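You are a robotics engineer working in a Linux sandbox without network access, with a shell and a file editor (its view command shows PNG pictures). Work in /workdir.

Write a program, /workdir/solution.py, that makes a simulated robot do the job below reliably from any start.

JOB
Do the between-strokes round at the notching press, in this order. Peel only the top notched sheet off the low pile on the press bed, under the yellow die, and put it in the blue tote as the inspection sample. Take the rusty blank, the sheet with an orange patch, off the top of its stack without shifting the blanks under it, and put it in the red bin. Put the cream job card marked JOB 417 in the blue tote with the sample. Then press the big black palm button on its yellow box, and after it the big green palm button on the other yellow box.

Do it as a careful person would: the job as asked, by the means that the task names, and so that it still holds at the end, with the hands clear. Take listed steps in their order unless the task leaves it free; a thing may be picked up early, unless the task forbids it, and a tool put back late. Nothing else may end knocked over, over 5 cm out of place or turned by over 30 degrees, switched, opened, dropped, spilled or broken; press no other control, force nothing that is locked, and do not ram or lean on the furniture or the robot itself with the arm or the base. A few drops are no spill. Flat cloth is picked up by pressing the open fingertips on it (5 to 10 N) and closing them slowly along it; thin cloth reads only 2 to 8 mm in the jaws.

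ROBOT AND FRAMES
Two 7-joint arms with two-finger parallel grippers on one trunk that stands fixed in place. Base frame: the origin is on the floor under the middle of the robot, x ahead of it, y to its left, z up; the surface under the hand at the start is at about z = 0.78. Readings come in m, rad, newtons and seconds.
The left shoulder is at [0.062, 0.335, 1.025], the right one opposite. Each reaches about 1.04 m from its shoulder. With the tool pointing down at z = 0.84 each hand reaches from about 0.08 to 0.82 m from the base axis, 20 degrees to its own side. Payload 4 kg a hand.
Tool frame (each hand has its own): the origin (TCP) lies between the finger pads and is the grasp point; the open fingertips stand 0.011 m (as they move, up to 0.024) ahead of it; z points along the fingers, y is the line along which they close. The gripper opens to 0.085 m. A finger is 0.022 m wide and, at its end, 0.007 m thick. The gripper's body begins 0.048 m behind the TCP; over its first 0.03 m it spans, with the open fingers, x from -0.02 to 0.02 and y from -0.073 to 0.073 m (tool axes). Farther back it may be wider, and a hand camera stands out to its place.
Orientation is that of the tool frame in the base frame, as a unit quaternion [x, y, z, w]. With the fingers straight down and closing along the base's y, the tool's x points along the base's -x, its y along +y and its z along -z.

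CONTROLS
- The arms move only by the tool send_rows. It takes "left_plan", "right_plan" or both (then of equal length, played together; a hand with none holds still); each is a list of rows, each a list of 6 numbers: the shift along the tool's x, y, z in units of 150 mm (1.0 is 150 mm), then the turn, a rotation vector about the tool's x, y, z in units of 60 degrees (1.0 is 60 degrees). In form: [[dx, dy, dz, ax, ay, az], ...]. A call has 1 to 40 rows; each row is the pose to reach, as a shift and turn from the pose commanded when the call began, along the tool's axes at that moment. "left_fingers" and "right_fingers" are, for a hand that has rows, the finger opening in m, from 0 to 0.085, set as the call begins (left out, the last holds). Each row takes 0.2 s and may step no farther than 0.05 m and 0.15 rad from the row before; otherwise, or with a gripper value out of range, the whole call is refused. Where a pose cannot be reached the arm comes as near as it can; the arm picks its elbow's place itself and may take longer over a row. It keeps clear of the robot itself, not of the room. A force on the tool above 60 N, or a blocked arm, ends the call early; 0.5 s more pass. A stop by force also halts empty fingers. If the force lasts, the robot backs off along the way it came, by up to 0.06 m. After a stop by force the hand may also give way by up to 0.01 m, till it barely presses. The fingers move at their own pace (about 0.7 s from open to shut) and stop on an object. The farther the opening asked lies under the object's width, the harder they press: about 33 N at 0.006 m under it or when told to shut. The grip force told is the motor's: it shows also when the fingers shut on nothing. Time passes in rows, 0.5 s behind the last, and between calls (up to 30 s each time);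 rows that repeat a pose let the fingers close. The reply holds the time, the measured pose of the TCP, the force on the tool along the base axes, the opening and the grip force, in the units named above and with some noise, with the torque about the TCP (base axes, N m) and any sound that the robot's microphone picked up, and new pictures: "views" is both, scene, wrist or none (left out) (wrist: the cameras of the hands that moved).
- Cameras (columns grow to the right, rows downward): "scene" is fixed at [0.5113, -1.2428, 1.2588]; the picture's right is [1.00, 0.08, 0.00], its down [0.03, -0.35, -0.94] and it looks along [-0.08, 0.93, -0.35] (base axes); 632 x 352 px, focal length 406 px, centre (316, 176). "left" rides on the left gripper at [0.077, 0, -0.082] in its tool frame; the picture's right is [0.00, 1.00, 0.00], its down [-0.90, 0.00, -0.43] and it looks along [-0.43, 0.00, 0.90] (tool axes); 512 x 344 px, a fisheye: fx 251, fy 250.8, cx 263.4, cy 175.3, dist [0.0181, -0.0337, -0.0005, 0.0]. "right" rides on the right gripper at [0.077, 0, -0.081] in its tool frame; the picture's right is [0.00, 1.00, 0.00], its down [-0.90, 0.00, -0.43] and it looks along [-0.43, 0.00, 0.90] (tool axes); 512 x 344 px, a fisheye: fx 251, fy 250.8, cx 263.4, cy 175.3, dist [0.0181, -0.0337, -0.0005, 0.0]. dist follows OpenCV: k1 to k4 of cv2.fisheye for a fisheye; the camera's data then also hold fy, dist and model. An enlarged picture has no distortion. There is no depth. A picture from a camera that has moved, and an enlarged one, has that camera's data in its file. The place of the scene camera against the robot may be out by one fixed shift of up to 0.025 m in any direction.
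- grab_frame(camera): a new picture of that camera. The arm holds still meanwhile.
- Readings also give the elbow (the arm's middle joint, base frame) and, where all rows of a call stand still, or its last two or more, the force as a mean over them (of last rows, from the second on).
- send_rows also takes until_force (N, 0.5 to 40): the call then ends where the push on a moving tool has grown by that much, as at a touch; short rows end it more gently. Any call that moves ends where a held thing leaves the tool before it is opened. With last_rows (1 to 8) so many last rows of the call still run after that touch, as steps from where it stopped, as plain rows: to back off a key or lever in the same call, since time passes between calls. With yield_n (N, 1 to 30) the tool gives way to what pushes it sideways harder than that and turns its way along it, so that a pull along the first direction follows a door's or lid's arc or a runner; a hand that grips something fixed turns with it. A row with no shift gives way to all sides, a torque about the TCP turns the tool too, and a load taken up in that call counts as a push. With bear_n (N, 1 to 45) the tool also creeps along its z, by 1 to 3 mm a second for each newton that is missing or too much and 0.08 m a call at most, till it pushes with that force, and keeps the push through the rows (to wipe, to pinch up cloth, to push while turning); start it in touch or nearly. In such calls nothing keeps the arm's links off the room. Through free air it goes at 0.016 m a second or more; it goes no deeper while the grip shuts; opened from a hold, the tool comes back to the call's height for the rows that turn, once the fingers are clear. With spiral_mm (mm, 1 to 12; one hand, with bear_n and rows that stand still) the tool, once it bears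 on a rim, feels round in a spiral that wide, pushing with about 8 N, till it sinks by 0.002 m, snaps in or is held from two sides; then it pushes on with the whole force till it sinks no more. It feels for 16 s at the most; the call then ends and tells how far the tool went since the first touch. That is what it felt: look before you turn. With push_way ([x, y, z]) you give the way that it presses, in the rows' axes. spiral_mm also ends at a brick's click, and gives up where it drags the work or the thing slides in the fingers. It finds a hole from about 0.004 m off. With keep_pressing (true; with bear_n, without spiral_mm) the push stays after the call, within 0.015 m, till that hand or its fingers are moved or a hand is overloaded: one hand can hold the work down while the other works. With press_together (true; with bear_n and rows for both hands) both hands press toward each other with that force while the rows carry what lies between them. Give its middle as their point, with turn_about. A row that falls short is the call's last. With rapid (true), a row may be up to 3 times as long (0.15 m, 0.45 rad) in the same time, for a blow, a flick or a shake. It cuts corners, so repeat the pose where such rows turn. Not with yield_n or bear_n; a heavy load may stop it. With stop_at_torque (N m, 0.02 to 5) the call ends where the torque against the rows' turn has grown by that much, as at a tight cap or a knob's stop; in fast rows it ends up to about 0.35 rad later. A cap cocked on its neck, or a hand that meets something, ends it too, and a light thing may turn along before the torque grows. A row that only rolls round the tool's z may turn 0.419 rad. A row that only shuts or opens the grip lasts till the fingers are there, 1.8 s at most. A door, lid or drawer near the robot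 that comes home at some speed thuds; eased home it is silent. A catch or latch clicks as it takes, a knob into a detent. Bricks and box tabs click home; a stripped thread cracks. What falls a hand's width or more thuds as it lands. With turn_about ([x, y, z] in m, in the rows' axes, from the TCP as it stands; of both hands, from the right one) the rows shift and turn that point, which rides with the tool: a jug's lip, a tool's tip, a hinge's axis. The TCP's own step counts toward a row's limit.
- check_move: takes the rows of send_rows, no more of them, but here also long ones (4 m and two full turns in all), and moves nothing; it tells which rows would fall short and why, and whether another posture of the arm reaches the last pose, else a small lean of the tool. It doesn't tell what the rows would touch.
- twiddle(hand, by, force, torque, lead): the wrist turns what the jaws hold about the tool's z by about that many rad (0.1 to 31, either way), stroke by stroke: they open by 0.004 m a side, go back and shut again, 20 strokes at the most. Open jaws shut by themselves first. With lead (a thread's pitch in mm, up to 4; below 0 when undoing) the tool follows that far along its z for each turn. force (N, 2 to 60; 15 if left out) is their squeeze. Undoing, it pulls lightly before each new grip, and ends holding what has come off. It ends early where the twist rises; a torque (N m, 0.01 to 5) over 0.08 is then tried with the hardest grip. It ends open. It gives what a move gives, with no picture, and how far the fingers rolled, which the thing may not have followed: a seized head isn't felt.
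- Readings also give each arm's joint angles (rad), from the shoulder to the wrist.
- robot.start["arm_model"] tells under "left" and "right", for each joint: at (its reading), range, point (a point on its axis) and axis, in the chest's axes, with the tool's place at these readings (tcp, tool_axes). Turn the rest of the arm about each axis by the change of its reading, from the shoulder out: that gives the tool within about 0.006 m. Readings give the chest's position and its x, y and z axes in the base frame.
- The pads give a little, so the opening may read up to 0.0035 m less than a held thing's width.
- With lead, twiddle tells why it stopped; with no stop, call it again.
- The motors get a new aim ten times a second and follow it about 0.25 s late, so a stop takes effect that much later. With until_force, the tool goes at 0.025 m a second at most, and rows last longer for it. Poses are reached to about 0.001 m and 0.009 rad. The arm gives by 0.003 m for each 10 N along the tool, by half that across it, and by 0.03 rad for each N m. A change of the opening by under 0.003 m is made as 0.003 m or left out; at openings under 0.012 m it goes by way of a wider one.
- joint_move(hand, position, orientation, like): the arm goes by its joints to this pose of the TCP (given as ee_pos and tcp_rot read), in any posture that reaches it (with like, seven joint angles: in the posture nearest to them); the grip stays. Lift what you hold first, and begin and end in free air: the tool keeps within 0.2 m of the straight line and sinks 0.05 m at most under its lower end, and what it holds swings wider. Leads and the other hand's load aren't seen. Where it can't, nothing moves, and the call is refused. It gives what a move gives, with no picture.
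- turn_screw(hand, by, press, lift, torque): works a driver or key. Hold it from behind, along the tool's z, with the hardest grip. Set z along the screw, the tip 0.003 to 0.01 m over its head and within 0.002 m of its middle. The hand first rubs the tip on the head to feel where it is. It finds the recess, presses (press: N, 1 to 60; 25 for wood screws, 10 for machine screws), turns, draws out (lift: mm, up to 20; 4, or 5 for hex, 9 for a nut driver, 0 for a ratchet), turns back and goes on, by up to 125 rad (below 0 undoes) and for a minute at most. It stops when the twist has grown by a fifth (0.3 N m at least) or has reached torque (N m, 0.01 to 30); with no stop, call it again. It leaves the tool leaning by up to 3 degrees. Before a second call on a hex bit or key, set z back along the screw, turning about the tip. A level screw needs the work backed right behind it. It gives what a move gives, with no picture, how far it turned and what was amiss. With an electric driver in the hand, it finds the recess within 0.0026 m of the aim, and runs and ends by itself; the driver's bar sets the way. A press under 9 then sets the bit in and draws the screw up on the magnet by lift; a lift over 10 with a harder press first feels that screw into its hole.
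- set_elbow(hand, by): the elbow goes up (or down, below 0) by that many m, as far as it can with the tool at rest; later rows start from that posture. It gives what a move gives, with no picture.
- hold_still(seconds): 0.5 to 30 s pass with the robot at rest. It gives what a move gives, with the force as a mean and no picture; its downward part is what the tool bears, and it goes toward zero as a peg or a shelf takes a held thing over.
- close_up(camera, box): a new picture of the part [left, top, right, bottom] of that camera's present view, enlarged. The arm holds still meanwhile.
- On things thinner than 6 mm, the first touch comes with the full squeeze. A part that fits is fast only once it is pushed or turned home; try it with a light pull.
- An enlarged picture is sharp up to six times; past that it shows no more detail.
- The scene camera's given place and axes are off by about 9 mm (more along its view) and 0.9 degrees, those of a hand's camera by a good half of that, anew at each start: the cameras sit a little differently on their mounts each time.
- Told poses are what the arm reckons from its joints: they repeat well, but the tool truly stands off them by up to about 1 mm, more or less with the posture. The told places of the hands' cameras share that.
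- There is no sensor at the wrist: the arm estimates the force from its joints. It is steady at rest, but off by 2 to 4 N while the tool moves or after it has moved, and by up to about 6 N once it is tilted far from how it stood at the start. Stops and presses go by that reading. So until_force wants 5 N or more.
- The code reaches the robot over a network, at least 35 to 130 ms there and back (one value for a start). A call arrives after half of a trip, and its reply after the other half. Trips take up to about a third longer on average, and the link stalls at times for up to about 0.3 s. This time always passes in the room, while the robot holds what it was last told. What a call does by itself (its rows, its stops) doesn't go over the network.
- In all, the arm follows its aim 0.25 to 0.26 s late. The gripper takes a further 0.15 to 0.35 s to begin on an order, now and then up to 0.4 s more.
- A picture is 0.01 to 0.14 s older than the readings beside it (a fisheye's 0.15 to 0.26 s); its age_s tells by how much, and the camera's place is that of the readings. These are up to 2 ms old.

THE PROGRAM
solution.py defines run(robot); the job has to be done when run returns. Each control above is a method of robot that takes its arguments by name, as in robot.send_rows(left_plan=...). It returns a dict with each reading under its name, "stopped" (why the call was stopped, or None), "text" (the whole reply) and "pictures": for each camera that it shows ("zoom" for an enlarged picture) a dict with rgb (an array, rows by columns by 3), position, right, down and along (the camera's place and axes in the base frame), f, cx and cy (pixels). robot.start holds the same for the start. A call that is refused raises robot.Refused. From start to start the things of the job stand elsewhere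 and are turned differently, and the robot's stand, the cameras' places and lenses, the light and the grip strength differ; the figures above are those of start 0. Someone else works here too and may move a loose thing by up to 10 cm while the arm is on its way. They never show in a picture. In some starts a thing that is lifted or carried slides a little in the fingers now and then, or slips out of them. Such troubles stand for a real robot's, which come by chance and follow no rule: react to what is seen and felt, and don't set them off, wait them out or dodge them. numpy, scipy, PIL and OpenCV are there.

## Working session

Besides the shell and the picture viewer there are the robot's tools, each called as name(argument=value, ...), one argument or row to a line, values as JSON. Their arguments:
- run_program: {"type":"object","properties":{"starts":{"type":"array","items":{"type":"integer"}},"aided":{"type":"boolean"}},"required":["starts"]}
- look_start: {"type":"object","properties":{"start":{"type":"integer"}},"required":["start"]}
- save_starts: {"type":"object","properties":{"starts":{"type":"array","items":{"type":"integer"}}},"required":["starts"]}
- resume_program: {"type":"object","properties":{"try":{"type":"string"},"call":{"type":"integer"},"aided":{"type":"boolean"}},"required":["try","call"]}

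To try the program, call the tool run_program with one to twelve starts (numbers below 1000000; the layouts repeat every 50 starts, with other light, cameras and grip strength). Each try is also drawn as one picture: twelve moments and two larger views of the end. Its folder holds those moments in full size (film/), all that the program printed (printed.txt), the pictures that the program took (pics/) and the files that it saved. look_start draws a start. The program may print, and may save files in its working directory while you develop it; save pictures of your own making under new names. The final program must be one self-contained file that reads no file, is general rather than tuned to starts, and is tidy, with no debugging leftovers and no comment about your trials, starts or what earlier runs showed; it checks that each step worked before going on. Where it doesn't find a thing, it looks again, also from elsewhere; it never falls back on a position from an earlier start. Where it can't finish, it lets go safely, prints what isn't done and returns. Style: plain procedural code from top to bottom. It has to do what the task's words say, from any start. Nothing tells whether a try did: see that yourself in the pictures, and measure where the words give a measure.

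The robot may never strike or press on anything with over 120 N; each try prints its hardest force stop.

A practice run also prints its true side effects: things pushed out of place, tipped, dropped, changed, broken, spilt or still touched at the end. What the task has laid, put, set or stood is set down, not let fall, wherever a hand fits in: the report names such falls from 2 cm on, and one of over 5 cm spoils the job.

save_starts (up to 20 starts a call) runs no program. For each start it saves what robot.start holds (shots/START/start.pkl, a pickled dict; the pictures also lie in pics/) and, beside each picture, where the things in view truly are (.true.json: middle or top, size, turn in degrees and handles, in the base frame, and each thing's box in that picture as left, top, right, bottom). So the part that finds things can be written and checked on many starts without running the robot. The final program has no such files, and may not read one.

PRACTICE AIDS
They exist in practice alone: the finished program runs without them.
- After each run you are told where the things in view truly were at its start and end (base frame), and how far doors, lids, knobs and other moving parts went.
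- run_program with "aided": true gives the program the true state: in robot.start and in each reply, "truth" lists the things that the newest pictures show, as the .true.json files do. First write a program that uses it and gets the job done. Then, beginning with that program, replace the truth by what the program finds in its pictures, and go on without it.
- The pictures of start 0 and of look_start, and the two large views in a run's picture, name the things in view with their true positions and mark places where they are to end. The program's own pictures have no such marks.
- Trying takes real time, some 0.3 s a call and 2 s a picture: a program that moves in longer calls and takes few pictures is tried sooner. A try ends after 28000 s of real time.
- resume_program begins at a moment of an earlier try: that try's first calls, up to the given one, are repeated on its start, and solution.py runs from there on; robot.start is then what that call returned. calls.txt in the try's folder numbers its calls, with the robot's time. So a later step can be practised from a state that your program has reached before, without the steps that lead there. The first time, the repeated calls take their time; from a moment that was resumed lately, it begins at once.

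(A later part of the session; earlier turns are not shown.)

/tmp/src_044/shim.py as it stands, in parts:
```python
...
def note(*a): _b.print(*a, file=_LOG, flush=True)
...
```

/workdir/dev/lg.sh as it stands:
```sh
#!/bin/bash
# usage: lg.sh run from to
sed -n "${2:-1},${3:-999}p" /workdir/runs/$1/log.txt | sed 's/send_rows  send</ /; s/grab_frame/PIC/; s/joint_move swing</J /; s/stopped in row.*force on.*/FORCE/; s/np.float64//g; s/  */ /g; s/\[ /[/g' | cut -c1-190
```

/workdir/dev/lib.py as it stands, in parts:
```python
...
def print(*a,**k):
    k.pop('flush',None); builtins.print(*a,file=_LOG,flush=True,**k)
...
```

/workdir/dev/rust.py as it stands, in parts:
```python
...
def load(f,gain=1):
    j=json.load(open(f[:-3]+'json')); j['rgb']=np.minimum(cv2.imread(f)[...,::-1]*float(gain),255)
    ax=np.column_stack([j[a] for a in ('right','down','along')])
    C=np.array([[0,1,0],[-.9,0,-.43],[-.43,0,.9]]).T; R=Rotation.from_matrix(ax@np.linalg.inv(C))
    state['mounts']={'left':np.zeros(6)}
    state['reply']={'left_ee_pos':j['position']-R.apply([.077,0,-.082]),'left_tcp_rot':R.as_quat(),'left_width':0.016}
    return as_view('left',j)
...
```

```bash
cd /workdir; cp backup/final_086.py solution.py; dev/lg.sh 089_start1078 | awk '/GRIP \[.left/{f=1} f' | head -64 | cut -c1-150; echo ======; dev/lg.sh 089_start1091 | grep "GRIP\|pinch_up\|TRUE notched\|PUT\|lower<touch" | head -70 | cut -c1-140
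```

```text
GRIP ['left', 0, 37, -1, 0, -0.037] 3.541293218098212
 82 198.1 r joint_move joints_to<travel<use_only [0.2498 -0.6595 1.1799] F [0.3 -2.1 0.3] w 0.0161 0.1 [-0.8 0. 0.3 1.4 -0. 1.5 0. ] 
 83 201.2 l joint_move joints_to<travel<approach [0.55 0.232 1.1301] F [-0.9 -0.1 1.4] w 0.0161 0.1 [-0.1 0.2 -0.4 1.5 0.1 1.1 -0.2] 
 85 202.2 l PIC look<approach<transfer [0.5502 0.2326 1.1304] F [-0.9 -0.1 1.5] w 0.0161 0.1 
 86 204.2 l move<approach [0.6162 0.2322 0.9897] F [-1.5 0.9 -2. ] w 0.0851 0.1 
 88 205.2 l PIC look<approach<transfer [0.6161 0.232 0.9897] F [-1.5 0.7 -2.3] w 0.0851 0.1 
EDGES [1.2384 6.8005 5.2884 6.6495]
 ERR rusty blank [1.5 -2. ] 0.0
 89 207.8 l move<slide_to [0.7527 0.2327 0.9056] F [-1.4 -0.3 0.6] w 0.0851 0.1 
 90 210.1 l lower<touch [0.7535 0.2314 0.8958] F [-2.2 -0.2 2.4] w 0.0851 0.3 the force on the tool change
 91 211.2 l slide_to<draw_out [0.7535 0.2315 0.8956] F [-2.2 -0.1 5.4] w 0.0858 0.4 
 92 214.4 l slide_to<draw_out [0.7113 0.2315 0.8953] F [-0.2 0.1 6.9] w 0.0851 0.2 
 93 215.5 l slide_to<draw_out [0.7096 0.2311 0.9149] F [0.3 0.4 1.4] w 0.0851 0.0 
 94 217.0 l move<draw_out [0.6173 0.2324 0.99 ] F [-1.6 0.3 1. ] w 0.0851 0.0 
 ERR rusty blank [14.5 -2. ] 0.0
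 96 218.1 l PIC look<draw_out<transfer [0.6177 0.2323 0.9897] F [-1.6 0.3 1.1] w 0.0851 0.1 
 TRUE rusty blank [0.711, 0.234, 0.88] -90.0 tilt 0
EDGES [6.5629 0.4832 6.139 6.4239]
 ERR rusty blank [-0. -2.1] 0.0
 97 220.4 l move<slide_to [0.7106 0.2322 0.9063] F [-2.2 -0.4 0.9] w 0.0851 0.1 
 98 222.9 l lower<touch [0.7112 0.2319 0.8959] F [-3. -0.4 0.9] w 0.0851 0.7 the force on the tool change
 99 224.1 l slide_to<draw_out [0.7113 0.2322 0.8956] F [-2.9 0.8 6.8] w 0.0851 0.1 
100 225.4 l slide_to<draw_out [0.7159 0.2315 0.8954] F [-4.2 -0.1 7.1] w 0.0858 0.6 
101 226.4 l slide_to<draw_out [0.7158 0.2324 0.9149] F [-1.7 -1.6 0.4] w 0.0851 0.0 
102 227.9 l move<draw_out [0.6174 0.2319 0.991 ] F [-1.9 2.4 0.7] w 0.0851 0.0 
 ERR rusty blank [-2.3 -2.1] 0.0
104 229.0 l PIC look<draw_out<transfer [0.6178 0.232 0.9906] F [-1.9 2.4 0.6] w 0.0851 0.0 
 TRUE rusty blank [0.715, 0.234, 0.88] -90.0 tilt 0
EDGES [6.5993 0.1892 5.5725 6.6259]
 ERR rusty blank [0.1 -2.4] 0.0
105 234.9 l move<pinch_up [0.6329 0.1944 0.9127] F [-2.2 -2.1 1.4] w 0.0333 0.0 
106 236.6 l move<pinch_up [0.6678 0.1946 0.8873] F [-2.2 -2. -0.2] w 0.0333 0.1 
107 238.6 l lower<touch [0.6678 0.1948 0.88 ] F [-3.1 -1.6 1.8] w 0.0333 0.4 the force on the tool change
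108 239.7 l pinch_up<transfer [0.6686 0.1944 0.879 ] F [-4. -1.1 10.9] w 0.0339 4.8 
109 241.4 l pinch_up<transfer [0.6709 0.1934 0.8871] F [-4.9 1.8 15.4] w 0.0206 43.4 
110 245.4 l pinch_up<transfer [0.6907 0.1946 0.9464] F [-3. -1.7 -0.1] w 0.0007 37.3 
 HELD rusty blank [-0.039 0. 0.045]
111 249.8 l move<rise [0.4482 0.1931 1.1296] F [-0.1 -0.5 -1.5] w 0.0007 37.3 
 HELD rusty blank [-0.04 0. 0.044]
112 250.7 l move<rise [0.4501 0.1954 1.1299] F [-0.6 -0.4 -2.3] w 0.0007 37.7 
 HELD rusty blank [-0.039 -0.001 0.044]
PUT 3 70 True [2.14, 2.32, 3.19, 3.23, 3.28, 3.48, 4.94, 5.14]
113 254.0 l joint_move joints_to<travel<hover [0.3575 -0.0536 1.1706] F [-0.1 -1.5 -1.3] w 0.0007 37.6 [0.8 0.4 -0.3 1. 0.3 1.7 0.6] 
 HELD rusty blank [-0.039 -0.001 0.045]
115 255.0 l PIC look<hover<carry [0.3576 -0.0536 1.1701] F [-0.1 -1.5 -1.2] w 0.0007 37.5 
 HELD rusty blank [-0.039 -0.001 0.044]
 TRUE rusty blank [0.37, -0.016, 1.127] -96.0 tilt 80
QUALITY red bin 0.6306279450050624
 ERR red bin [-0.2 -0.7] -0.2
116 257.7 l move<set_down [0.3735 -0.0536 0.9227] F [-3.3 -1.1 -1.2] w 0.0007 37.1 
 HELD rusty blank [-0.038 -0. 0.045]
117 262.5 l lower<set_down [0.3736 -0.053 0.8832] F [-1.5 -0.4 -0.5] w 0.0007 38.0 
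 HELD rusty blank [-0.039 0. 0.045]
118 264.2 l set_down<carry [0.3735 -0.0533 0.8832] F [-1.4 -1.3 0.5] w 0.0161 0.5 
119 267.2 l move<set_down [0.3579 -0.0513 1.034 ] F [-0.1 -1.4 0.4] w 0.0161 0.0 
120 268.7 l move<set_down [0.3573 -0.0513 1.1693] F [-1.7 -1. 0.5] w 0.0161 0.0 
122 269.8 l PIC look<seen_in<transfer [0.3573 -0.0512 1.1695] F [-1.7 -1. 0.5] w 0.0161 0.2 
 TRUE rusty blank [0.358, -0.013, 0.784] -96.0 tilt 0
IN BOX 1.1762162162162164
GRIP ['right', (90.19455951838891), 50, -1, -20, 0.0] 4.832757470917436
123 281.3 l joint_move joints_to<travel<use_only [0.2497 0.6604 1.1803] F [-0.1 -1.2 -1. ] w 0.0161 0.0 [-0.6 0. 0.5 1.4 -0. 1.5 0. ] 
124 287.6 r joint_move joints_to<travel<approach [0.3495 -0.4313 1.1302] F [-0.8 -1.4 1.7] w 0.0161 0.0 [-0.4 -0.2 -0. 1.8 -0. 1.3 1.9] 
126 288.6 r PIC look<approach<transfer [0.3495 -0.4313 1.1301] F [-0.8 -1.4 1.6] w 0.0161 0.1 
QUALITY blue tote 0.4519466191344471
======
GRIP None inf
GRIP ['right', 13, 46, 1, 60, -0.0185] 12.651884948359678
 63 155.4 r lower<touch [0.8189 -0.1053 0.8022] F [1.2 -1.5 2.6] w 0.0851 0.6 the force on the tool change
 TRUE notched sheet [0.781, -0.112, 0.787] -77.0 tilt 0
 71 168.8 r lower<touch [0.7801 -0.114 0.8021] F [0.5 -1.4 1.4] w 0.0851 0.5 the force on the tool change
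 TRUE notched sheet [0.776, -0.114, 0.787] -77.0 tilt 0
 78 181.5 r move<pinch_up [0.7127 -0.1592 0.8231] F [3.4 -0.9 -0.8] w 0.0423 0.1 
 79 183.3 r move<pinch_up [0.7417 -0.1523 0.7927] F [1.9 -0.1 -2.3] w 0.0423 0.0 
 80 185.3 r lower<touch [0.7434 -0.1525 0.7861] F [1.7 -2.3 0.9] w 0.0428 0.6 the force on the tool change
 81 186.5 r pinch_up<transfer [0.7431 -0.1524 0.7845] F [2.2 -2.9 9.3] w 0.0437 4.0 
 82 188.3 r pinch_up<transfer [0.7458 -0.1532 0.7901] F [2.5 -2.2 11.9] w 0.0281 33.1 
 83 192.3 r pinch_up<transfer [0.772 -0.146 0.8653] F [1.9 -2. -0.2] w 0.0007 25.8 
PUT 1 66 True [3.88]
 TRUE notched sheet [0.501, -0.175, 1.124] 179.0 tilt 80
 TRUE notched sheet [0.398, -0.143, 1.115] 180.0 tilt 90
 TRUE notched sheet [0.494, -0.153, 0.784] 179.0 tilt 0
GRIP ['left', 0, 37, 1, 0, -0.037] 4.391600955951735
110 255.8 l lower<touch [0.7042 0.3328 0.8958] F [-0.5 -0.3 1.9] w 0.0851 0.9 the force on the tool change
117 269.9 l move<pinch_up [0.5834 0.2948 0.9123] F [-0.5 0.6 0.7] w 0.0331 0.0 
118 271.7 l move<pinch_up [0.6182 0.2958 0.8874] F [-1.2 -0.8 1.5] w 0.0331 0.2 
119 273.9 l lower<touch [0.6188 0.2954 0.8796] F [-0.8 0.3 2.2] w 0.0331 0.7 the force on the tool change
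120 275.1 l pinch_up<transfer [0.6184 0.2956 0.8782] F [-2.5 0.9 12.6] w 0.0347 5.2 
121 276.8 l pinch_up<transfer [0.6206 0.2953 0.8831] F [-2.3 -0.3 16.1] w 0.0223 33.0 
122 281.0 l pinch_up<transfer [0.6405 0.2956 0.9463] F [-0.4 -0.4 -0.4] w 0.0007 25.6 
PUT 1 70 True [2.43, 2.63, 2.99, 3.15, 3.39, 3.66, 3.86, 4.41]
GRIP ['right', (179.7882940400538), 46, -1, 0, 0.0] 3.9452691652113736
145 346.9 r lower<touch [0.291 0.0537 0.8384] F [2.8 -0.5 -0.5] w 0.0299 0.2 the force on the tool change
152 360.7 r move<pinch_up [0.375 0.0518 0.8462] F [0.8 -3.5 -1.5] w 0.0299 0.0 
153 362.2 r move<pinch_up [0.3537 0.0524 0.824 ] F [0.8 -3.4 -0.9] w 0.0299 0.0 
154 364.1 r lower<touch [0.3527 0.0526 0.8179] F [2.1 -4.7 -0.7] w 0.0299 1.0 the force on the tool change
155 365.3 r pinch_up<transfer [0.3528 0.0526 0.8177] F [1.9 -4.6 1. ] w 0.0304 2.0 
156 367.1 r pinch_up<transfer [0.3526 0.0536 0.8221] F [0.2 -4.1 10.7] w 0.0177 32.3 
157 368.3 r send_rows pinch_up<transfer [0.3429 0.0526 0.8887] F [1.3 -1.5 -4.3] w 0.0023 26.8 
158 370.7 r take_deeper<pinch_up [0.3016 0.0532 0.9199] F [1.7 -0.5 -1.4] w 0.0023 26.8 
160 376.2 r take_deeper<pinch_up [0.3012 0.0533 0.8904] F [1.2 -1.6 -1.8] w 0.008 0.1 
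161 377.4 r take_deeper<pinch_up [0.3012 0.0535 0.8748] F [1.9 -2.4 -1.2] w 0.008 0.0 
162 379.2 r take_deeper<pinch_up [0.3012 0.0535 0.8749] F [2. -2.4 -1.3] w 0.0023 26.5 
PUT 3 62 True [1.95, 2.57, 2.6, 2.99, 3.28, 3.6, 3.64, 3.69, 3.74, 3.98, 4.88, 5.27]
 TRUE notched sheet [0.815, -0.1, 0.786] -78.0 tilt 0
```

```bash
cd /workdir; python - <<'E'
import glob,json,numpy as np,cv2
ims=[]
for d in ('088','089'):
    for f in sorted(glob.glob(f'runs/{d}_start1078/pics/*_left.json')):
        j=json.load(open(f))
        if abs(j['position'][1]+0.13)<0.02 and j['position'][2]>1.2:
            print(f,np.round(j['position'],4)); ims.append(cv2.resize(cv2.imread(f[:-4]+'png')[:, 190:390],None,fx=2,fy=2,interpolation=cv2.INTER_CUBIC))
cv2.imwrite('/tmp/m.png',np.hstack(ims))
E
sed -n 108,135p runs/088_start1078/calls.txt | tr '\n' ';'; echo; sed -n 104,124p runs/089_start1078/calls.txt | tr '\n' ';'
```

```text
runs/088_start1078/pics/146_left.json [ 0.3375 -0.128   1.251 ]
runs/088_start1078/pics/154_left.json [ 0.3362 -0.1274  1.2503]
runs/089_start1078/pics/140_left.json [ 0.3357 -0.1299  1.2508]
runs/089_start1078/pics/148_left.json [ 0.3351 -0.1271  1.2506]
108 243.7 s send_rows;109 248.0 s send_rows;110 251.1 s joint_move;111 252.9 s joint_move;112 255.5 s joint_move;113 259.0 s joint_move;114 262.7 s joint_move;115 263.7 s hold_still;116 263.8 s grab_frame;117 266.3 s send_rows;118 267.2 s send_rows;119 268.8 s send_rows;120 270.5 s send_rows;121 273.4 s send_rows;122 274.8 s send_rows;123 275.8 s hold_still;124 275.9 s grab_frame;125 287.7 s joint_move;126 294.0 s joint_move;127 295.0 s hold_still;128 295.1 s grab_frame;129 297.4 s send_rows;130 298.5 s hold_still;131 298.5 s grab_frame;132 300.8 s send_rows;133 303.0 s send_rows;134 304.1 s send_rows;135 306.1 s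 send_rows;
104 229.0 s grab_frame;105 234.9 s send_rows;106 236.6 s send_rows;107 238.6 s send_rows;108 239.7 s send_rows;109 241.4 s send_rows;110 245.4 s send_rows;111 249.8 s send_rows;112 250.7 s send_rows;113 254.0 s joint_move;114 255.0 s hold_still;115 255.1 s grab_frame;116 257.7 s send_rows;117 262.5 s send_rows;118 264.2 s send_rows;119 267.2 s send_rows;120 268.7 s send_rows;121 269.8 s hold_still;122 269.8 s grab_frame;123 281.3 s joint_move;124 287.6 s joint_move;
```

View /tmp/m.png

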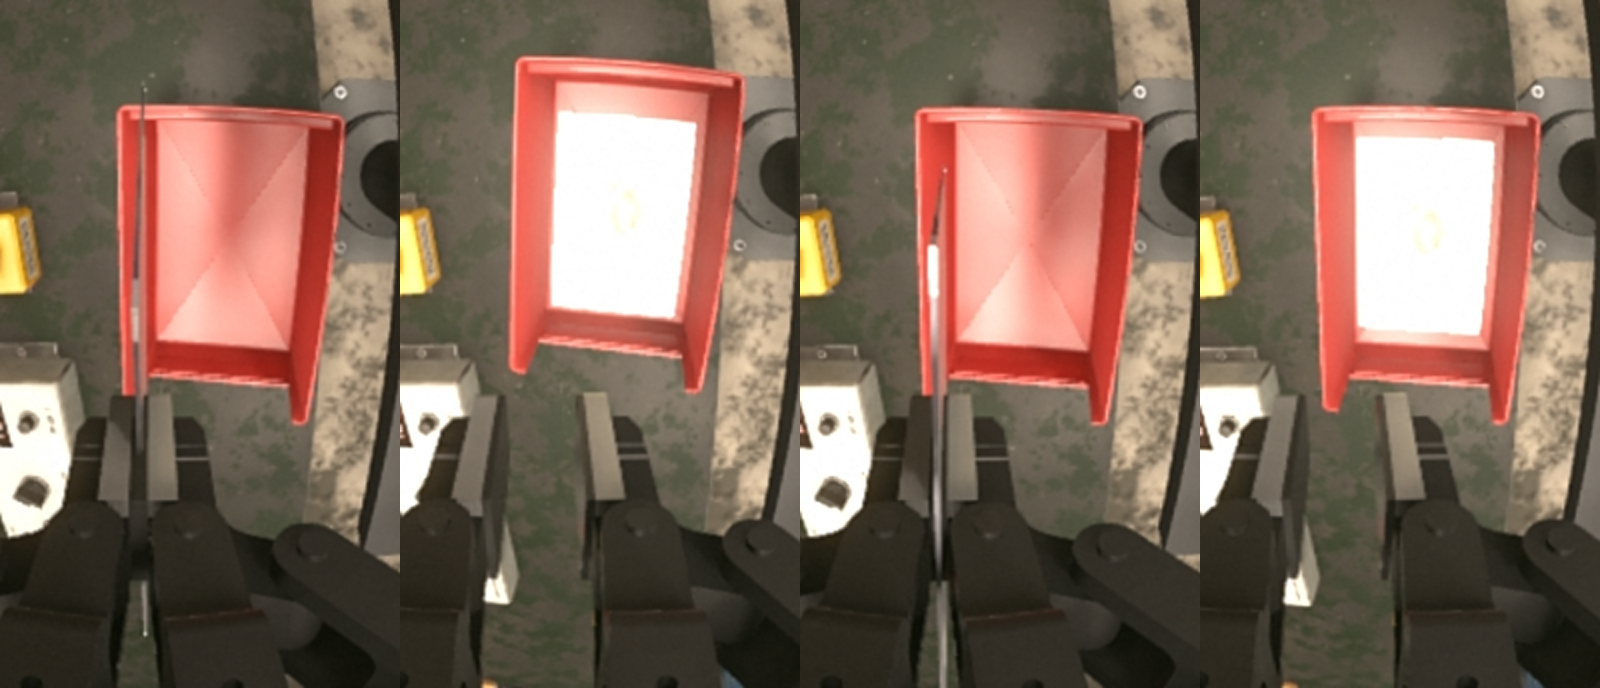

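```bash
cd /workdir; cmp solution.py runs/088_start1091/solution.py && echo "same as the tested final"; grep -c "_sys\|note(\|truth\|open(" solution.py
```

```text
same as the tested final
0
```

run_program(
  starts=[1079,1080,1081,1082,1083,1084,1085,1086,1087,1088],
)

```text
start 1079: the program ran to its end; ended at 423 s after 195 calls; force stops 0; side effects: none; picture: runs/090_start1079/film.png
truly, at the start (base frame, m): notched sheet middle [0.819, -0.203, 0.787], turned -77.0 degrees; dispatch tote middle [0.371, -0.273, 0.84], turned -168.0 degrees; rusty blank middle [0.702, 0.234, 0.88], turned -90.0 degrees; reject bin middle [0.279, 0.344, 0.842], turned 172.0 degrees; job card middle [0.3, 0.006, 0.811], turned -90.0 degrees; black palm button middle [0.535, -0.02, 0.849], slid to -0.0 (shut 0.0, open 0.006); green palm button middle [0.535, -0.4, 0.849], slid to -0.0 (shut 0.0, open 0.006); counter reset button middle [0.515, 0.155, 0.852], slid to -0.0 (shut 0.0, open 0.005); mode selector middle [0.53, 0.25, 0.854], turned to 0.0 degrees (shut 0.0, open 60.0); stop button middle [0.52, 0.315, 0.852], slid to -0.0 (shut 0.0, open 0.005); start button middle [0.52, 0.365, 0.852], slid to -0.0 (shut 0.0, open 0.005); sanding block middle [0.3, 0.006, 0.795], turned -90.0 degrees; steel blank middle [0.702, 0.234, 0.879], turned -91.0 degrees; steel blank middle [0.702, 0.234, 0.879], turned -91.0 degrees; steel blank middle [0.702, 0.234, 0.878], turned -91.0 degrees; steel blank middle [0.703, 0.234, 0.877], turned -91.0 degrees
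truly, at the end (base frame, m): dispatch tote middle [0.371, -0.273, 0.84], turned -168.0 degrees; rusty blank middle [0.279, 0.344, 0.784], turned 82.0 degrees; reject bin middle [0.279, 0.344, 0.843], turned 172.0 degrees; job card middle [0.361, -0.23, 0.786], turned -168.0 degrees; black palm button middle [0.535, -0.02, 0.849], slid to -0.0 (shut 0.0, open 0.006); green palm button middle [0.535, -0.4, 0.849], slid to -0.0 (shut 0.0, open 0.006); big spanner middle [0.255, 0.674, 0.785], turned -88.0 degrees; marker pen middle [0.35, 0.65, 0.789], turned -82.0 degrees; shank nut middle [0.939, -0.249, 1.039], turned to 0.0 degrees (shut 0.0, open 360.0)
truly, parts that move: black palm button slides from 0 (shut) to 6 (open) mm: -0 at the start, -0 to 6 on the way, -0 at the end; green palm button slides from 0 (shut) to 6 (open) mm: -0 at the start, -0 to 6 on the way, -0 at the end; counter reset button slides from 0 (shut) to 5 (open) mm: -0 at the start, -0 to -0 on the way, -0 at the end; mode selector turns from 0 (shut) to 60 (open) degrees: 0 at the start, 0 to 0 on the way, 0 at the end; stop button slides from 0 (shut) to 5 (open) mm: -0 at the start, -0 to -0 on the way, -0 at the end; start button slides from 0 (shut) to 5 (open) mm: -0 at the start, -0 to -0 on the way, -0 at the end; emergency stop knob slides from 0 (shut) to 8 (open) mm: 0 at the start, 0 to 0 on the way, 0 at the end; mains isolator turns from 0 (shut) to 90 (open) degrees: 90 at the start, 90 to 90 on the way, 90 at the end
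The round is done.

start 1080: the program ran to its end; ended at 417 s after 202 calls; force stops 0; side effects: none; picture: runs/090_start1080/film.png
truly, at the start (base frame, m): notched sheet middle [0.819, -0.203, 0.787], turned -77.0 degrees; dispatch tote middle [0.39, -0.332, 0.84], turned 98.0 degrees; rusty blank middle [0.702, 0.234, 0.88], turned -90.0 degrees; reject bin middle [0.323, 0.385, 0.842], turned 61.0 degrees; job card middle [0.3, -0.001, 0.811], turned -90.0 degrees; black palm button middle [0.535, -0.02, 0.849], slid to -0.0 (shut 0.0, open 0.006); green palm button middle [0.535, -0.4, 0.849], slid to -0.0 (shut 0.0, open 0.006); counter reset button middle [0.515, 0.155, 0.852], slid to -0.0 (shut 0.0, open 0.005); mode selector middle [0.53, 0.25, 0.854], turned to 0.0 degrees (shut 0.0, open 60.0); stop button middle [0.52, 0.315, 0.852], slid to -0.0 (shut 0.0, open 0.005); start button middle [0.52, 0.365, 0.852], slid to -0.0 (shut 0.0, open 0.005); steel blank middle [0.702, 0.234, 0.879], turned -91.0 degrees; steel blank middle [0.702, 0.234, 0.879], turned -91.0 degrees; steel blank middle [0.702, 0.234, 0.878], turned -91.0 degrees; steel blank middle [0.702, 0.234, 0.877], turned -91.0 degrees; steel blank middle [0.701, 0.235, 0.875], turned -92.0 degrees
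truly, at the end (base frame, m): notched sheet middle [0.407, -0.329, 0.784], turned -82.0 degrees; dispatch tote middle [0.39, -0.332, 0.84], turned 98.0 degrees; rusty blank middle [0.324, 0.386, 0.784], turned -29.0 degrees; reject bin middle [0.323, 0.385, 0.843], turned 61.0 degrees; job card middle [0.345, -0.341, 0.786], turned -82.0 degrees; black palm button middle [0.535, -0.02, 0.849], slid to -0.0 (shut 0.0, open 0.006); green palm button middle [0.535, -0.4, 0.849], slid to -0.0 (shut 0.0, open 0.006); big spanner middle [0.255, 0.674, 0.785], turned -88.0 degrees; marker pen middle [0.35, 0.65, 0.789], turned -82.0 degrees; shank nut middle [0.939, -0.249, 1.039], turned to 0.0 degrees (shut 0.0, open 360.0)
truly, parts that move: black palm button slides from 0 (shut) to 6 (open) mm: -0 at the start, -0 to 6 on the way, -0 at the end; green palm button slides from 0 (shut) to 6 (open) mm: -0 at the start, -0 to 6 on the way, -0 at the end; counter reset button slides from 0 (shut) to 5 (open) mm: -0 at the start, -0 to -0 on the way, -0 at the end; mode selector turns from 0 (shut) to 60 (open) degrees: 0 at the start, 0 to 0 on the way, 0 at the end; stop button slides from 0 (shut) to 5 (open) mm: -0 at the start, -0 to -0 on the way, -0 at the end; start button slides from 0 (shut) to 5 (open) mm: -0 at the start, -0 to -0 on the way, -0 at the end; emergency stop knob slides from 0 (shut) to 8 (open) mm: 0 at the start, 0 to 0 on the way, 0 at the end; mains isolator turns from 0 (shut) to 90 (open) degrees: 90 at the start, 90 to 90 on the way, 90 at the end
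The round is done.

start 1081: the program ran to its end; ended at 421 s after 193 calls; force stops 0; side effects: none; picture: runs/090_start1081/film.png
truly, at the start (base frame, m): notched sheet middle [0.819, -0.203, 0.787], turned -77.0 degrees; dispatch tote middle [0.372, -0.434, 0.84], turned 118.0 degrees; rusty blank middle [0.702, 0.234, 0.88], turned -90.0 degrees; reject bin middle [0.318, 0.215, 0.842], turned 96.0 degrees; job card middle [0.269, -0.14, 0.811], turned -90.0 degrees; black palm button middle [0.535, -0.02, 0.849], slid to -0.0 (shut 0.0, open 0.006); green palm button middle [0.535, -0.4, 0.849], slid to -0.0 (shut 0.0, open 0.006); counter reset button middle [0.515, 0.155, 0.852], slid to -0.0 (shut 0.0, open 0.005); mode selector middle [0.53, 0.25, 0.854], turned to 0.0 degrees (shut 0.0, open 60.0); sanding block middle [0.269, -0.14, 0.795], turned -90.0 degrees; stop button middle [0.52, 0.315, 0.852], slid to -0.0 (shut 0.0, open 0.005); start button middle [0.52, 0.365, 0.852], slid to -0.0 (shut 0.0, open 0.005)
truly, at the end (base frame, m): notched sheet middle [0.387, -0.426, 0.784], turned -61.0 degrees; dispatch tote middle [0.372, -0.434, 0.84], turned 118.0 degrees; rusty blank middle [0.317, 0.219, 0.784], turned 5.0 degrees; reject bin middle [0.318, 0.215, 0.843], turned 96.0 degrees; job card middle [0.332, -0.454, 0.786], turned -62.0 degrees; black palm button middle [0.535, -0.02, 0.849], slid to -0.0 (shut 0.0, open 0.006); green palm button middle [0.535, -0.4, 0.849], slid to -0.0 (shut 0.0, open 0.006); big spanner middle [0.255, 0.674, 0.785], turned -88.0 degrees; marker pen middle [0.35, 0.65, 0.789], turned -82.0 degrees; shank nut middle [0.939, -0.249, 1.039], turned to 0.0 degrees (shut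 0.0, open 360.0)
truly, parts that move: black palm button slides from 0 (shut) to 6 (open) mm: -0 at the start, -0 to 6 on the way, -0 at the end; green palm button slides from 0 (shut) to 6 (open) mm: -0 at the start, -0 to 6 on the way, -0 at the end; counter reset button slides from 0 (shut) to 5 (open) mm: -0 at the start, -0 to -0 on the way, -0 at the end; mode selector turns from 0 (shut) to 60 (open) degrees: 0 at the start, 0 to 0 on the way, 0 at the end; stop button slides from 0 (shut) to 5 (open) mm: -0 at the start, -0 to -0 on the way, -0 at the end; start button slides from 0 (shut) to 5 (open) mm: -0 at the start, -0 to -0 on the way, -0 at the end; emergency stop knob slides from 0 (shut) to 8 (open) mm: 0 at the start, 0 to 0 on the way, 0 at the end; mains isolator turns from 0 (shut) to 90 (open) degrees: 90 at the start, 90 to 90 on the way, 90 at the end
The round is done.

start 1082: the program ran to its end; ended at 528 s after 219 calls; force stops 0; side effects: blank stained on the floor; picture: runs/090_start1082/film.png
truly, at the start (base frame, m): notched sheet middle [0.819, -0.103, 0.787], turned -77.0 degrees; dispatch tote middle [0.347, -0.556, 0.84], turned 128.0 degrees; rusty blank middle [0.702, 0.334, 0.88], turned -90.0 degrees; reject bin middle [0.368, 0.18, 0.843], turned 9.0 degrees; job card middle [0.3, -0.226, 0.811], turned -90.0 degrees; black palm button middle [0.535, 0.08, 0.849], slid to -0.0 (shut 0.0, open 0.006); green palm button middle [0.535, -0.3, 0.849], slid to -0.0 (shut 0.0, open 0.006); counter reset button middle [0.515, 0.255, 0.852], slid to -0.0 (shut 0.0, open 0.005); mode selector middle [0.53, 0.35, 0.854], turned to 0.0 degrees (shut 0.0, open 60.0); sanding block middle [0.3,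 -0.226, 0.795], turned -90.0 degrees; steel blank middle [0.702, 0.334, 0.879], turned -91.0 degrees; steel blank middle [0.702, 0.334, 0.878], turned -91.0 degrees; steel blank middle [0.701, 0.335, 0.875], turned -92.0 degrees; steel blank middle [0.702, 0.335, 0.876], turned -91.0 degrees; stop button middle [0.52, 0.415, 0.852], slid to -0.0 (shut 0.0, open 0.005); strapped blank bundle middle [0.703, 0.336, 0.859], turned -92.0 degrees
truly, at the end (base frame, m): notched sheet middle [0.33, -0.567, 0.784], turned 128.0 degrees; dispatch tote middle [0.347, -0.556, 0.84], turned 128.0 degrees; reject bin middle [0.368, 0.18, 0.843], turned 9.0 degrees; job card middle [0.3, -0.226, 0.811], turned -90.0 degrees; black palm button middle [0.535, 0.08, 0.849], slid to -0.0 (shut 0.0, open 0.006); green palm button middle [0.535, -0.3, 0.849], slid to -0.0 (shut 0.0, open 0.006); mains isolator middle [0.43, -0.78, 0.863], turned to 90.0 degrees (shut 0.0, open 90.0); big spanner middle [0.255, 0.774, 0.785], turned -88.0 degrees; marker pen middle [0.35, 0.75, 0.789], turned -82.0 degrees; emergency stop knob middle [0.535, 0.53, 0.869], slid to 0.0 (shut 0.0, open 0.008)
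truly, parts that move: black palm button slides from 0 (shut) to 6 (open) mm: -0 at the start, -0 to -0 on the way, -0 at the end; green palm button slides from 0 (shut) to 6 (open) mm: -0 at the start, -0 to -0 on the way, -0 at the end; counter reset button slides from 0 (shut) to 5 (open) mm: -0 at the start, -0 to -0 on the way, -0 at the end; mode selector turns from 0 (shut) to 60 (open) degrees: 0 at the start, 0 to 0 on the way, 0 at the end; stop button slides from 0 (shut) to 5 (open) mm: -0 at the start, -0 to -0 on the way, -0 at the end; start button slides from 0 (shut) to 5 (open) mm: -0 at the start, -0 to -0 on the way, -0 at the end; emergency stop knob slides from 0 (shut) to 8 (open) mm: 0 at the start, 0 to 0 on the way, 0 at the end; mains isolator turns from 0 (shut) to 90 (open) degrees: 90 at the start, 90 to 90 on the way, 90 at the end
Stopped: the fallen rusty blank cannot be slid to the bench's edge. Not done: the rusty blank into the red bin; the job card into the blue tote; pressing the black palm button; pressing the green palm button.

start 1083: the program ran to its end; ended at 357 s after 137 calls; force stops 0; side effects: none; picture: runs/090_start1083/film.png
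truly, at the start (base frame, m): notched sheet middle [0.819, -0.103, 0.787], turned -77.0 degrees; dispatch tote middle [0.34, -0.269, 0.84], turned -90.0 degrees; rusty blank middle [0.702, 0.334, 0.88], turned -90.0 degrees; reject bin middle [0.316, 0.37, 0.842], turned 59.0 degrees; job card middle [0.3, 0.061, 0.811], turned -90.0 degrees; black palm button middle [0.535, 0.08, 0.849], slid to -0.0 (shut 0.0, open 0.006); green palm button middle [0.535, -0.3, 0.849], slid to -0.0 (shut 0.0, open 0.006); counter reset button middle [0.515, 0.255, 0.852], slid to -0.0 (shut 0.0, open 0.005); mode selector middle [0.53, 0.35, 0.854], turned to 0.0 degrees (shut 0.0, open 60.0); stop button middle [0.52, 0.415, 0.852], slid to -0.0 (shut 0.0, open 0.005); sanding block middle [0.3, 0.061, 0.795], turned -90.0 degrees; start button middle [0.52, 0.465, 0.852], slid to -0.0 (shut 0.0, open 0.005); steel blank middle [0.702, 0.334, 0.879], turned -91.0 degrees; steel blank middle [0.702, 0.334, 0.879], turned -91.0 degrees; steel blank middle [0.701, 0.335, 0.875], turned -92.0 degrees; steel blank middle [0.702, 0.335, 0.876], turned -91.0 degrees
truly, at the end (base frame, m): notched sheet middle [0.399, -0.517, 0.78], turned 113.0 degrees; dispatch tote middle [0.34, -0.269, 0.84], turned -90.0 degrees; rusty blank middle [0.702, 0.334, 0.88], turned -90.0 degrees; reject bin middle [0.316, 0.37, 0.842], turned 59.0 degrees; job card middle [0.3, 0.061, 0.811], turned -90.0 degrees; black palm button middle [0.535, 0.08, 0.849], slid to -0.0 (shut 0.0, open 0.006); green palm button middle [0.535, -0.3, 0.849], slid to -0.0 (shut 0.0, open 0.006); mains isolator middle [0.43, -0.78, 0.863], turned to 90.0 degrees (shut 0.0, open 90.0); big spanner middle [0.255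, 0.774, 0.785], turned -88.0 degrees; marker pen middle [0.35, 0.75, 0.789], turned -82.0 degrees; emergency stop knob middle [0.535, 0.53, 0.869], slid to 0.0 (shut 0.0, open 0.008)
truly, parts that move: black palm button slides from 0 (shut) to 6 (open) mm: -0 at the start, -0 to -0 on the way, -0 at the end; green palm button slides from 0 (shut) to 6 (open) mm: -0 at the start, -0 to -0 on the way, -0 at the end; counter reset button slides from 0 (shut) to 5 (open) mm: -0 at the start, -0 to -0 on the way, -0 at the end; mode selector turns from 0 (shut) to 60 (open) degrees: 0 at the start, 0 to 0 on the way, 0 at the end; stop button slides from 0 (shut) to 5 (open) mm: -0 at the start, -0 to -0 on the way, -0 at the end; start button slides from 0 (shut) to 5 (open) mm: -0 at the start, -0 to -0 on the way, -0 at the end; emergency stop knob slides from 0 (shut) to 8 (open) mm: 0 at the start, 0 to 0 on the way, 0 at the end; mains isolator turns from 0 (shut) to 90 (open) degrees: 90 at the start, 90 to 90 on the way, 90 at the end
Stopped: the fallen notched sheet cannot be slid to the bench's edge. Not done: the notched sheet into the blue tote; the rusty blank into the red bin; the job card into the blue tote; pressing the black palm button; pressing the green palm button.

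start 1084: the program ran to its end; ended at 474 s after 220 calls; force stops 0; side effects: none; picture: runs/090_start1084/film.png
truly, at the start (base frame, m): notched sheet middle [0.819, -0.103, 0.787], turned -77.0 degrees; dispatch tote middle [0.363, -0.555, 0.84], turned 160.0 degrees; rusty blank middle [0.702, 0.334, 0.88], turned -90.0 degrees; reject bin middle [0.321, 0.164, 0.843], turned -112.0 degrees; job card middle [0.3, -0.213, 0.811], turned -90.0 degrees; black palm button middle [0.535, 0.08, 0.849], slid to -0.0 (shut 0.0, open 0.006); green palm button middle [0.535, -0.3, 0.849], slid to -0.0 (shut 0.0, open 0.006); counter reset button middle [0.515, 0.255, 0.852], slid to -0.0 (shut 0.0, open 0.005); sanding block middle [0.3, -0.213, 0.795], turned -90.0 degrees; mode selector middle [0.53, 0.35, 0.854], turned to 0.0 degrees (shut 0.0, open 60.0)
truly, at the end (base frame, m): notched sheet middle [0.354, -0.571, 0.784], turned 159.0 degrees; dispatch tote middle [0.363, -0.555, 0.84], turned 160.0 degrees; rusty blank middle [0.319, 0.163, 0.784], turned 158.0 degrees; reject bin middle [0.321, 0.164, 0.843], turned -112.0 degrees; job card middle [0.356, -0.571, 0.786], turned -110.0 degrees; black palm button middle [0.535, 0.08, 0.849], slid to -0.0 (shut 0.0, open 0.006); green palm button middle [0.535, -0.3, 0.849], slid to -0.0 (shut 0.0, open 0.006); big spanner middle [0.255, 0.774, 0.785], turned -88.0 degrees; marker pen middle [0.35, 0.75, 0.789], turned -82.0 degrees; sanding block middle [0.303, -0.204, 0.795], turned -93.0 degrees; shank nut middle [0.939, -0.149, 1.039], turned to 0.0 degrees (shut 0.0, open 360.0); emergency stop knob middle [0.535, 0.53, 0.869], slid to 0.0 (shut 0.0, open 0.008)
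truly, parts that move: black palm button slides from 0 (shut) to 6 (open) mm: -0 at the start, -0 to 6 on the way, -0 at the end; green palm button slides from 0 (shut) to 6 (open) mm: -0 at the start, -0 to 6 on the way, -0 at the end; counter reset button slides from 0 (shut) to 5 (open) mm: -0 at the start, -0 to -0 on the way, -0 at the end; mode selector turns from 0 (shut) to 60 (open) degrees: 0 at the start, 0 to 0 on the way, 0 at the end; stop button slides from 0 (shut) to 5 (open) mm: -0 at the start, -0 to -0 on the way, -0 at the end; emergency stop knob slides from 0 (shut) to 8 (open) mm: 0 at the start, 0 to 0 on the way, 0 at the end; start button slides from 0 (shut) to 5 (open) mm: -0 at the start, -0 to -0 on the way, -0 at the end; mains isolator turns from 0 (shut) to 90 (open) degrees: 90 at the start, 90 to 90 on the way, 90 at the end
The round is done.

start 1085: the program ran to its end; ended at 385 s after 177 calls; force stops 0; side effects: none; picture: runs/090_start1085/film.png
truly, at the start (base frame, m): notched sheet middle [0.869, -0.003, 0.787], turned -77.0 degrees; dispatch tote middle [0.433, -0.445, 0.84], turned 63.0 degrees; rusty blank middle [0.752, 0.434, 0.88], turned -90.0 degrees; reject bin middle [0.385, 0.191, 0.842], turned -61.0 degrees; job card middle [0.35, -0.018, 0.811], turned -90.0 degrees; black palm button middle [0.585, 0.18, 0.849], slid to -0.0 (shut 0.0, open 0.006); green palm button middle [0.585, -0.2, 0.849], slid to -0.0 (shut 0.0, open 0.006); sanding block middle [0.35, -0.018, 0.795], turned -90.0 degrees; counter reset button middle [0.565, 0.355, 0.852], slid to -0.0 (shut 0.0, open 0.005)
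truly, at the end (base frame, m): notched sheet middle [0.451, -0.454, 0.784], turned -117.0 degrees; dispatch tote middle [0.433, -0.445, 0.84], turned 63.0 degrees; rusty blank middle [0.385, 0.189, 0.784], turned -152.0 degrees; reject bin middle [0.385, 0.191, 0.843], turned -61.0 degrees; job card middle [0.458, -0.388, 0.786], turned -116.0 degrees; black palm button middle [0.585, 0.18, 0.849], slid to -0.0 (shut 0.0, open 0.006); green palm button middle [0.585, -0.2, 0.849], slid to -0.0 (shut 0.0, open 0.006); sanding block middle [0.35, -0.022, 0.795], turned -91.0 degrees; big spanner middle [0.305, 0.874, 0.785], turned -88.0 degrees
truly, parts that move: black palm button slides from 0 (shut) to 6 (open) mm: -0 at the start, -0 to 6 on the way, -0 at the end; green palm button slides from 0 (shut) to 6 (open) mm: -0 at the start, -0 to 6 on the way, -0 at the end; counter reset button slides from 0 (shut) to 5 (open) mm: -0 at the start, -0 to -0 on the way, -0 at the end; mode selector turns from 0 (shut) to 60 (open) degrees: 0 at the start, 0 to 0 on the way, 0 at the end; stop button slides from 0 (shut) to 5 (open) mm: -0 at the start, -0 to -0 on the way, -0 at the end; start button slides from 0 (shut) to 5 (open) mm: -0 at the start, -0 to -0 on the way, -0 at the end; emergency stop knob slides from 0 (shut) to 8 (open) mm: 0 at the start, 0 to 0 on the way, 0 at the end; mains isolator turns from 0 (shut) to 90 (open) degrees: 90 at the start, 90 to 90 on the way, 90 at the end
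The round is done.

start 1086: the program ran to its end; ended at 588 s after 255 calls; force stops 0; side effects: none; picture: runs/090_start1086/film.png
truly, at the start (base frame, m): notched sheet middle [0.819, -0.153, 0.787], turned -77.0 degrees; dispatch tote middle [0.334, -0.418, 0.84], turned 96.0 degrees; rusty blank middle [0.702, 0.284, 0.88], turned -90.0 degrees; reject bin middle [0.346, 0.3, 0.842], turned -1.0 degrees; job card middle [0.3, -0.039, 0.811], turned -90.0 degrees; black palm button middle [0.535, 0.03, 0.849], slid to -0.0 (shut 0.0, open 0.006); green palm button middle [0.535, -0.35, 0.849], slid to -0.0 (shut 0.0, open 0.006); counter reset button middle [0.515, 0.205, 0.852], slid to -0.0 (shut 0.0, open 0.005); mode selector middle [0.53, 0.3, 0.854], turned to 0.0 degrees (shut 0.0, open 60.0); stop button middle [0.52, 0.365, 0.852], slid to -0.0 (shut 0.0, open 0.005); steel blank middle [0.702, 0.284, 0.879], turned -91.0 degrees; start button middle [0.52, 0.415, 0.852], slid to -0.0 (shut 0.0, open 0.005); steel blank middle [0.701, 0.285, 0.875], turned -92.0 degrees; steel blank middle [0.702, 0.285, 0.876], turned -91.0 degrees; strapped blank bundle middle [0.703, 0.286, 0.859], turned -92.0 degrees; strapped blank bundle middle [0.703, 0.286, 0.828], turned -92.0 degrees
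truly, at the end (base frame, m): notched sheet middle [0.316, -0.422, 0.784], turned 97.0 degrees; dispatch tote middle [0.334, -0.418, 0.84], turned 96.0 degrees; rusty blank middle [0.343, 0.294, 0.784], turned -90.0 degrees; reject bin middle [0.346, 0.3, 0.843], turned -1.0 degrees; job card middle [0.349, -0.356, 0.786], turned -85.0 degrees; black palm button middle [0.535, 0.03, 0.849], slid to -0.0 (shut 0.0, open 0.006); green palm button middle [0.535, -0.35, 0.849], slid to -0.0 (shut 0.0, open 0.006); big spanner middle [0.255, 0.724, 0.785], turned -88.0 degrees; marker pen middle [0.35, 0.7, 0.789], turned -82.0 degrees; shank nut middle [0.939, -0.199, 1.039], turned to 0.0 degrees (shut 0.0, open 360.0)
truly, parts that move: black palm button slides from 0 (shut) to 6 (open) mm: -0 at the start, -0 to 6 on the way, -0 at the end; green palm button slides from 0 (shut) to 6 (open) mm: -0 at the start, -0 to 6 on the way, -0 at the end; counter reset button slides from 0 (shut) to 5 (open) mm: -0 at the start, -0 to -0 on the way, -0 at the end; mode selector turns from 0 (shut) to 60 (open) degrees: 0 at the start, 0 to 0 on the way, 0 at the end; stop button slides from 0 (shut) to 5 (open) mm: -0 at the start, -0 to -0 on the way, -0 at the end; start button slides from 0 (shut) to 5 (open) mm: -0 at the start, -0 to -0 on the way, -0 at the end; emergency stop knob slides from 0 (shut) to 8 (open) mm: 0 at the start, 0 to 0 on the way, 0 at the end; mains isolator turns from 0 (shut) to 90 (open) degrees: 90 at the start, 90 to 90 on the way, 90 at the end
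The round is done.

start 1087: the program ran to its end; ended at 430 s after 195 calls; force stops 0; side effects: none; picture: runs/090_start1087/film.png
truly, at the start (base frame, m): notched sheet middle [0.819, -0.153, 0.787], turned -77.0 degrees; dispatch tote middle [0.36, -0.458, 0.84], turned -147.0 degrees; rusty blank middle [0.702, 0.284, 0.88], turned -90.0 degrees; reject bin middle [0.338, 0.315, 0.842], turned -98.0 degrees; job card middle [0.3, 0.013, 0.811], turned -90.0 degrees; black palm button middle [0.535, 0.03, 0.849], slid to -0.0 (shut 0.0, open 0.006); green palm button middle [0.535, -0.35, 0.849], slid to -0.0 (shut 0.0, open 0.006); counter reset button middle [0.515, 0.205, 0.852], slid to -0.0 (shut 0.0, open 0.005); sanding block middle [0.3, 0.013, 0.795], turned -90.0 degrees; mode selector middle [0.53, 0.3, 0.854], turned to 0.0 degrees (shut 0.0, open 60.0); stop button middle [0.52, 0.365, 0.852], slid to -0.0 (shut 0.0, open 0.005)
truly, at the end (base frame, m): notched sheet middle [0.362, -0.477, 0.784], turned -148.0 degrees; dispatch tote middle [0.36, -0.458, 0.84], turned -147.0 degrees; rusty blank middle [0.339, 0.32, 0.784], turned -8.0 degrees; reject bin middle [0.338, 0.315, 0.843], turned -98.0 degrees; black palm button middle [0.535, 0.03, 0.849], slid to -0.0 (shut 0.0, open 0.006); green palm button middle [0.535, -0.35, 0.849], slid to -0.0 (shut 0.0, open 0.006); big spanner middle [0.255, 0.724, 0.785], turned -88.0 degrees; marker pen middle [0.35, 0.7, 0.789], turned -82.0 degrees
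truly, parts that move: black palm button slides from 0 (shut) to 6 (open) mm: -0 at the start, -0 to 6 on the way, -0 at the end; green palm button slides from 0 (shut) to 6 (open) mm: -0 at the start, -0 to 6 on the way, -0 at the end; counter reset button slides from 0 (shut) to 5 (open) mm: -0 at the start, -0 to -0 on the way, -0 at the end; mode selector turns from 0 (shut) to 60 (open) degrees: 0 at the start, 0 to 0 on the way, 0 at the end; stop button slides from 0 (shut) to 5 (open) mm: -0 at the start, -0 to -0 on the way, -0 at the end; start button slides from 0 (shut) to 5 (open) mm: -0 at the start, -0 to -0 on the way, -0 at the end; emergency stop knob slides from 0 (shut) to 8 (open) mm: 0 at the start, 0 to 0 on the way, 0 at the end; mains isolator turns from 0 (shut) to 90 (open) degrees: 90 at the start, 90 to 90 on the way, 90 at the end
The round is done.

start 1088: the program ran to its end; ended at 486 s after 214 calls; force stops 0; side effects: none; picture: runs/090_start1088/film.png
truly, at the start (base frame, m): notched sheet middle [0.819, -0.103, 0.787], turned -77.0 degrees; dispatch tote middle [0.367, -0.309, 0.84], turned 71.0 degrees; rusty blank middle [0.702, 0.334, 0.88], turned -90.0 degrees; reject bin middle [0.285, 0.346, 0.842], turned 178.0 degrees; job card middle [0.3, 0.076, 0.811], turned -90.0 degrees; black palm button middle [0.535, 0.08, 0.849], slid to -0.0 (shut 0.0, open 0.006); green palm button middle [0.535, -0.3, 0.849], slid to -0.0 (shut 0.0, open 0.006); counter reset button middle [0.515, 0.255, 0.852], slid to -0.0 (shut 0.0, open 0.005); mode selector middle [0.53, 0.35, 0.854], turned to 0.0 degrees (shut 0.0, open 60.0); stop button middle [0.52, 0.415, 0.852], slid to -0.0 (shut 0.0, open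 0.005); sanding block middle [0.3, 0.076, 0.795], turned -90.0 degrees; start button middle [0.52, 0.465, 0.852], slid to -0.0 (shut 0.0, open 0.005); steel blank middle [0.702, 0.334, 0.879], turned -91.0 degrees; steel blank middle [0.702, 0.334, 0.879], turned -91.0 degrees; steel blank middle [0.702, 0.334, 0.878], turned -91.0 degrees; steel blank middle [0.703, 0.334, 0.877], turned -91.0 degrees
truly, at the end (base frame, m): notched sheet middle [0.381, -0.317, 0.784], turned -110.0 degrees; dispatch tote middle [0.367, -0.309, 0.84], turned 71.0 degrees; rusty blank middle [0.281, 0.345, 0.784], turned 88.0 degrees; reject bin middle [0.285, 0.346, 0.843], turned 178.0 degrees; job card middle [0.389, -0.251, 0.786], turned -109.0 degrees; black palm button middle [0.535, 0.08, 0.849], slid to -0.0 (shut 0.0, open 0.006); green palm button middle [0.535, -0.3, 0.849], slid to -0.0 (shut 0.0, open 0.006); big spanner middle [0.255, 0.774, 0.785], turned -88.0 degrees; marker pen middle [0.35, 0.75, 0.789], turned -82.0 degrees; emergency stop knob middle [0.535, 0.53, 0.869], slid to 0.0 (shut 0.0, open 0.008); shank nut middle [0.939, -0.149, 1.039], turned to 0.0 degrees (shut 0.0, open 360.0)
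truly, parts that move: black palm button slides from 0 (shut) to 6 (open) mm: -0 at the start, -0 to 6 on the way, -0 at the end; green palm button slides from 0 (shut) to 6 (open) mm: -0 at the start, -0 to 6 on the way, -0 at the end; counter reset button slides from 0 (shut) to 5 (open) mm: -0 at the start, -0 to -0 on the way, -0 at the end; mode selector turns from 0 (shut) to 60 (open) degrees: 0 at the start, 0 to 0 on the way, 0 at the end; stop button slides from 0 (shut) to 5 (open) mm: -0 at the start, -0 to -0 on the way, -0 at the end; start button slides from 0 (shut) to 5 (open) mm: -0 at the start, -0 to -0 on the way, -0 at the end; emergency stop knob slides from 0 (shut) to 8 (open) mm: 0 at the start, 0 to 0 on the way, 0 at the end; mains isolator turns from 0 (shut) to 90 (open) degrees: 90 at the start, 90 to 90 on the way, 90 at the end
The round is done.
```

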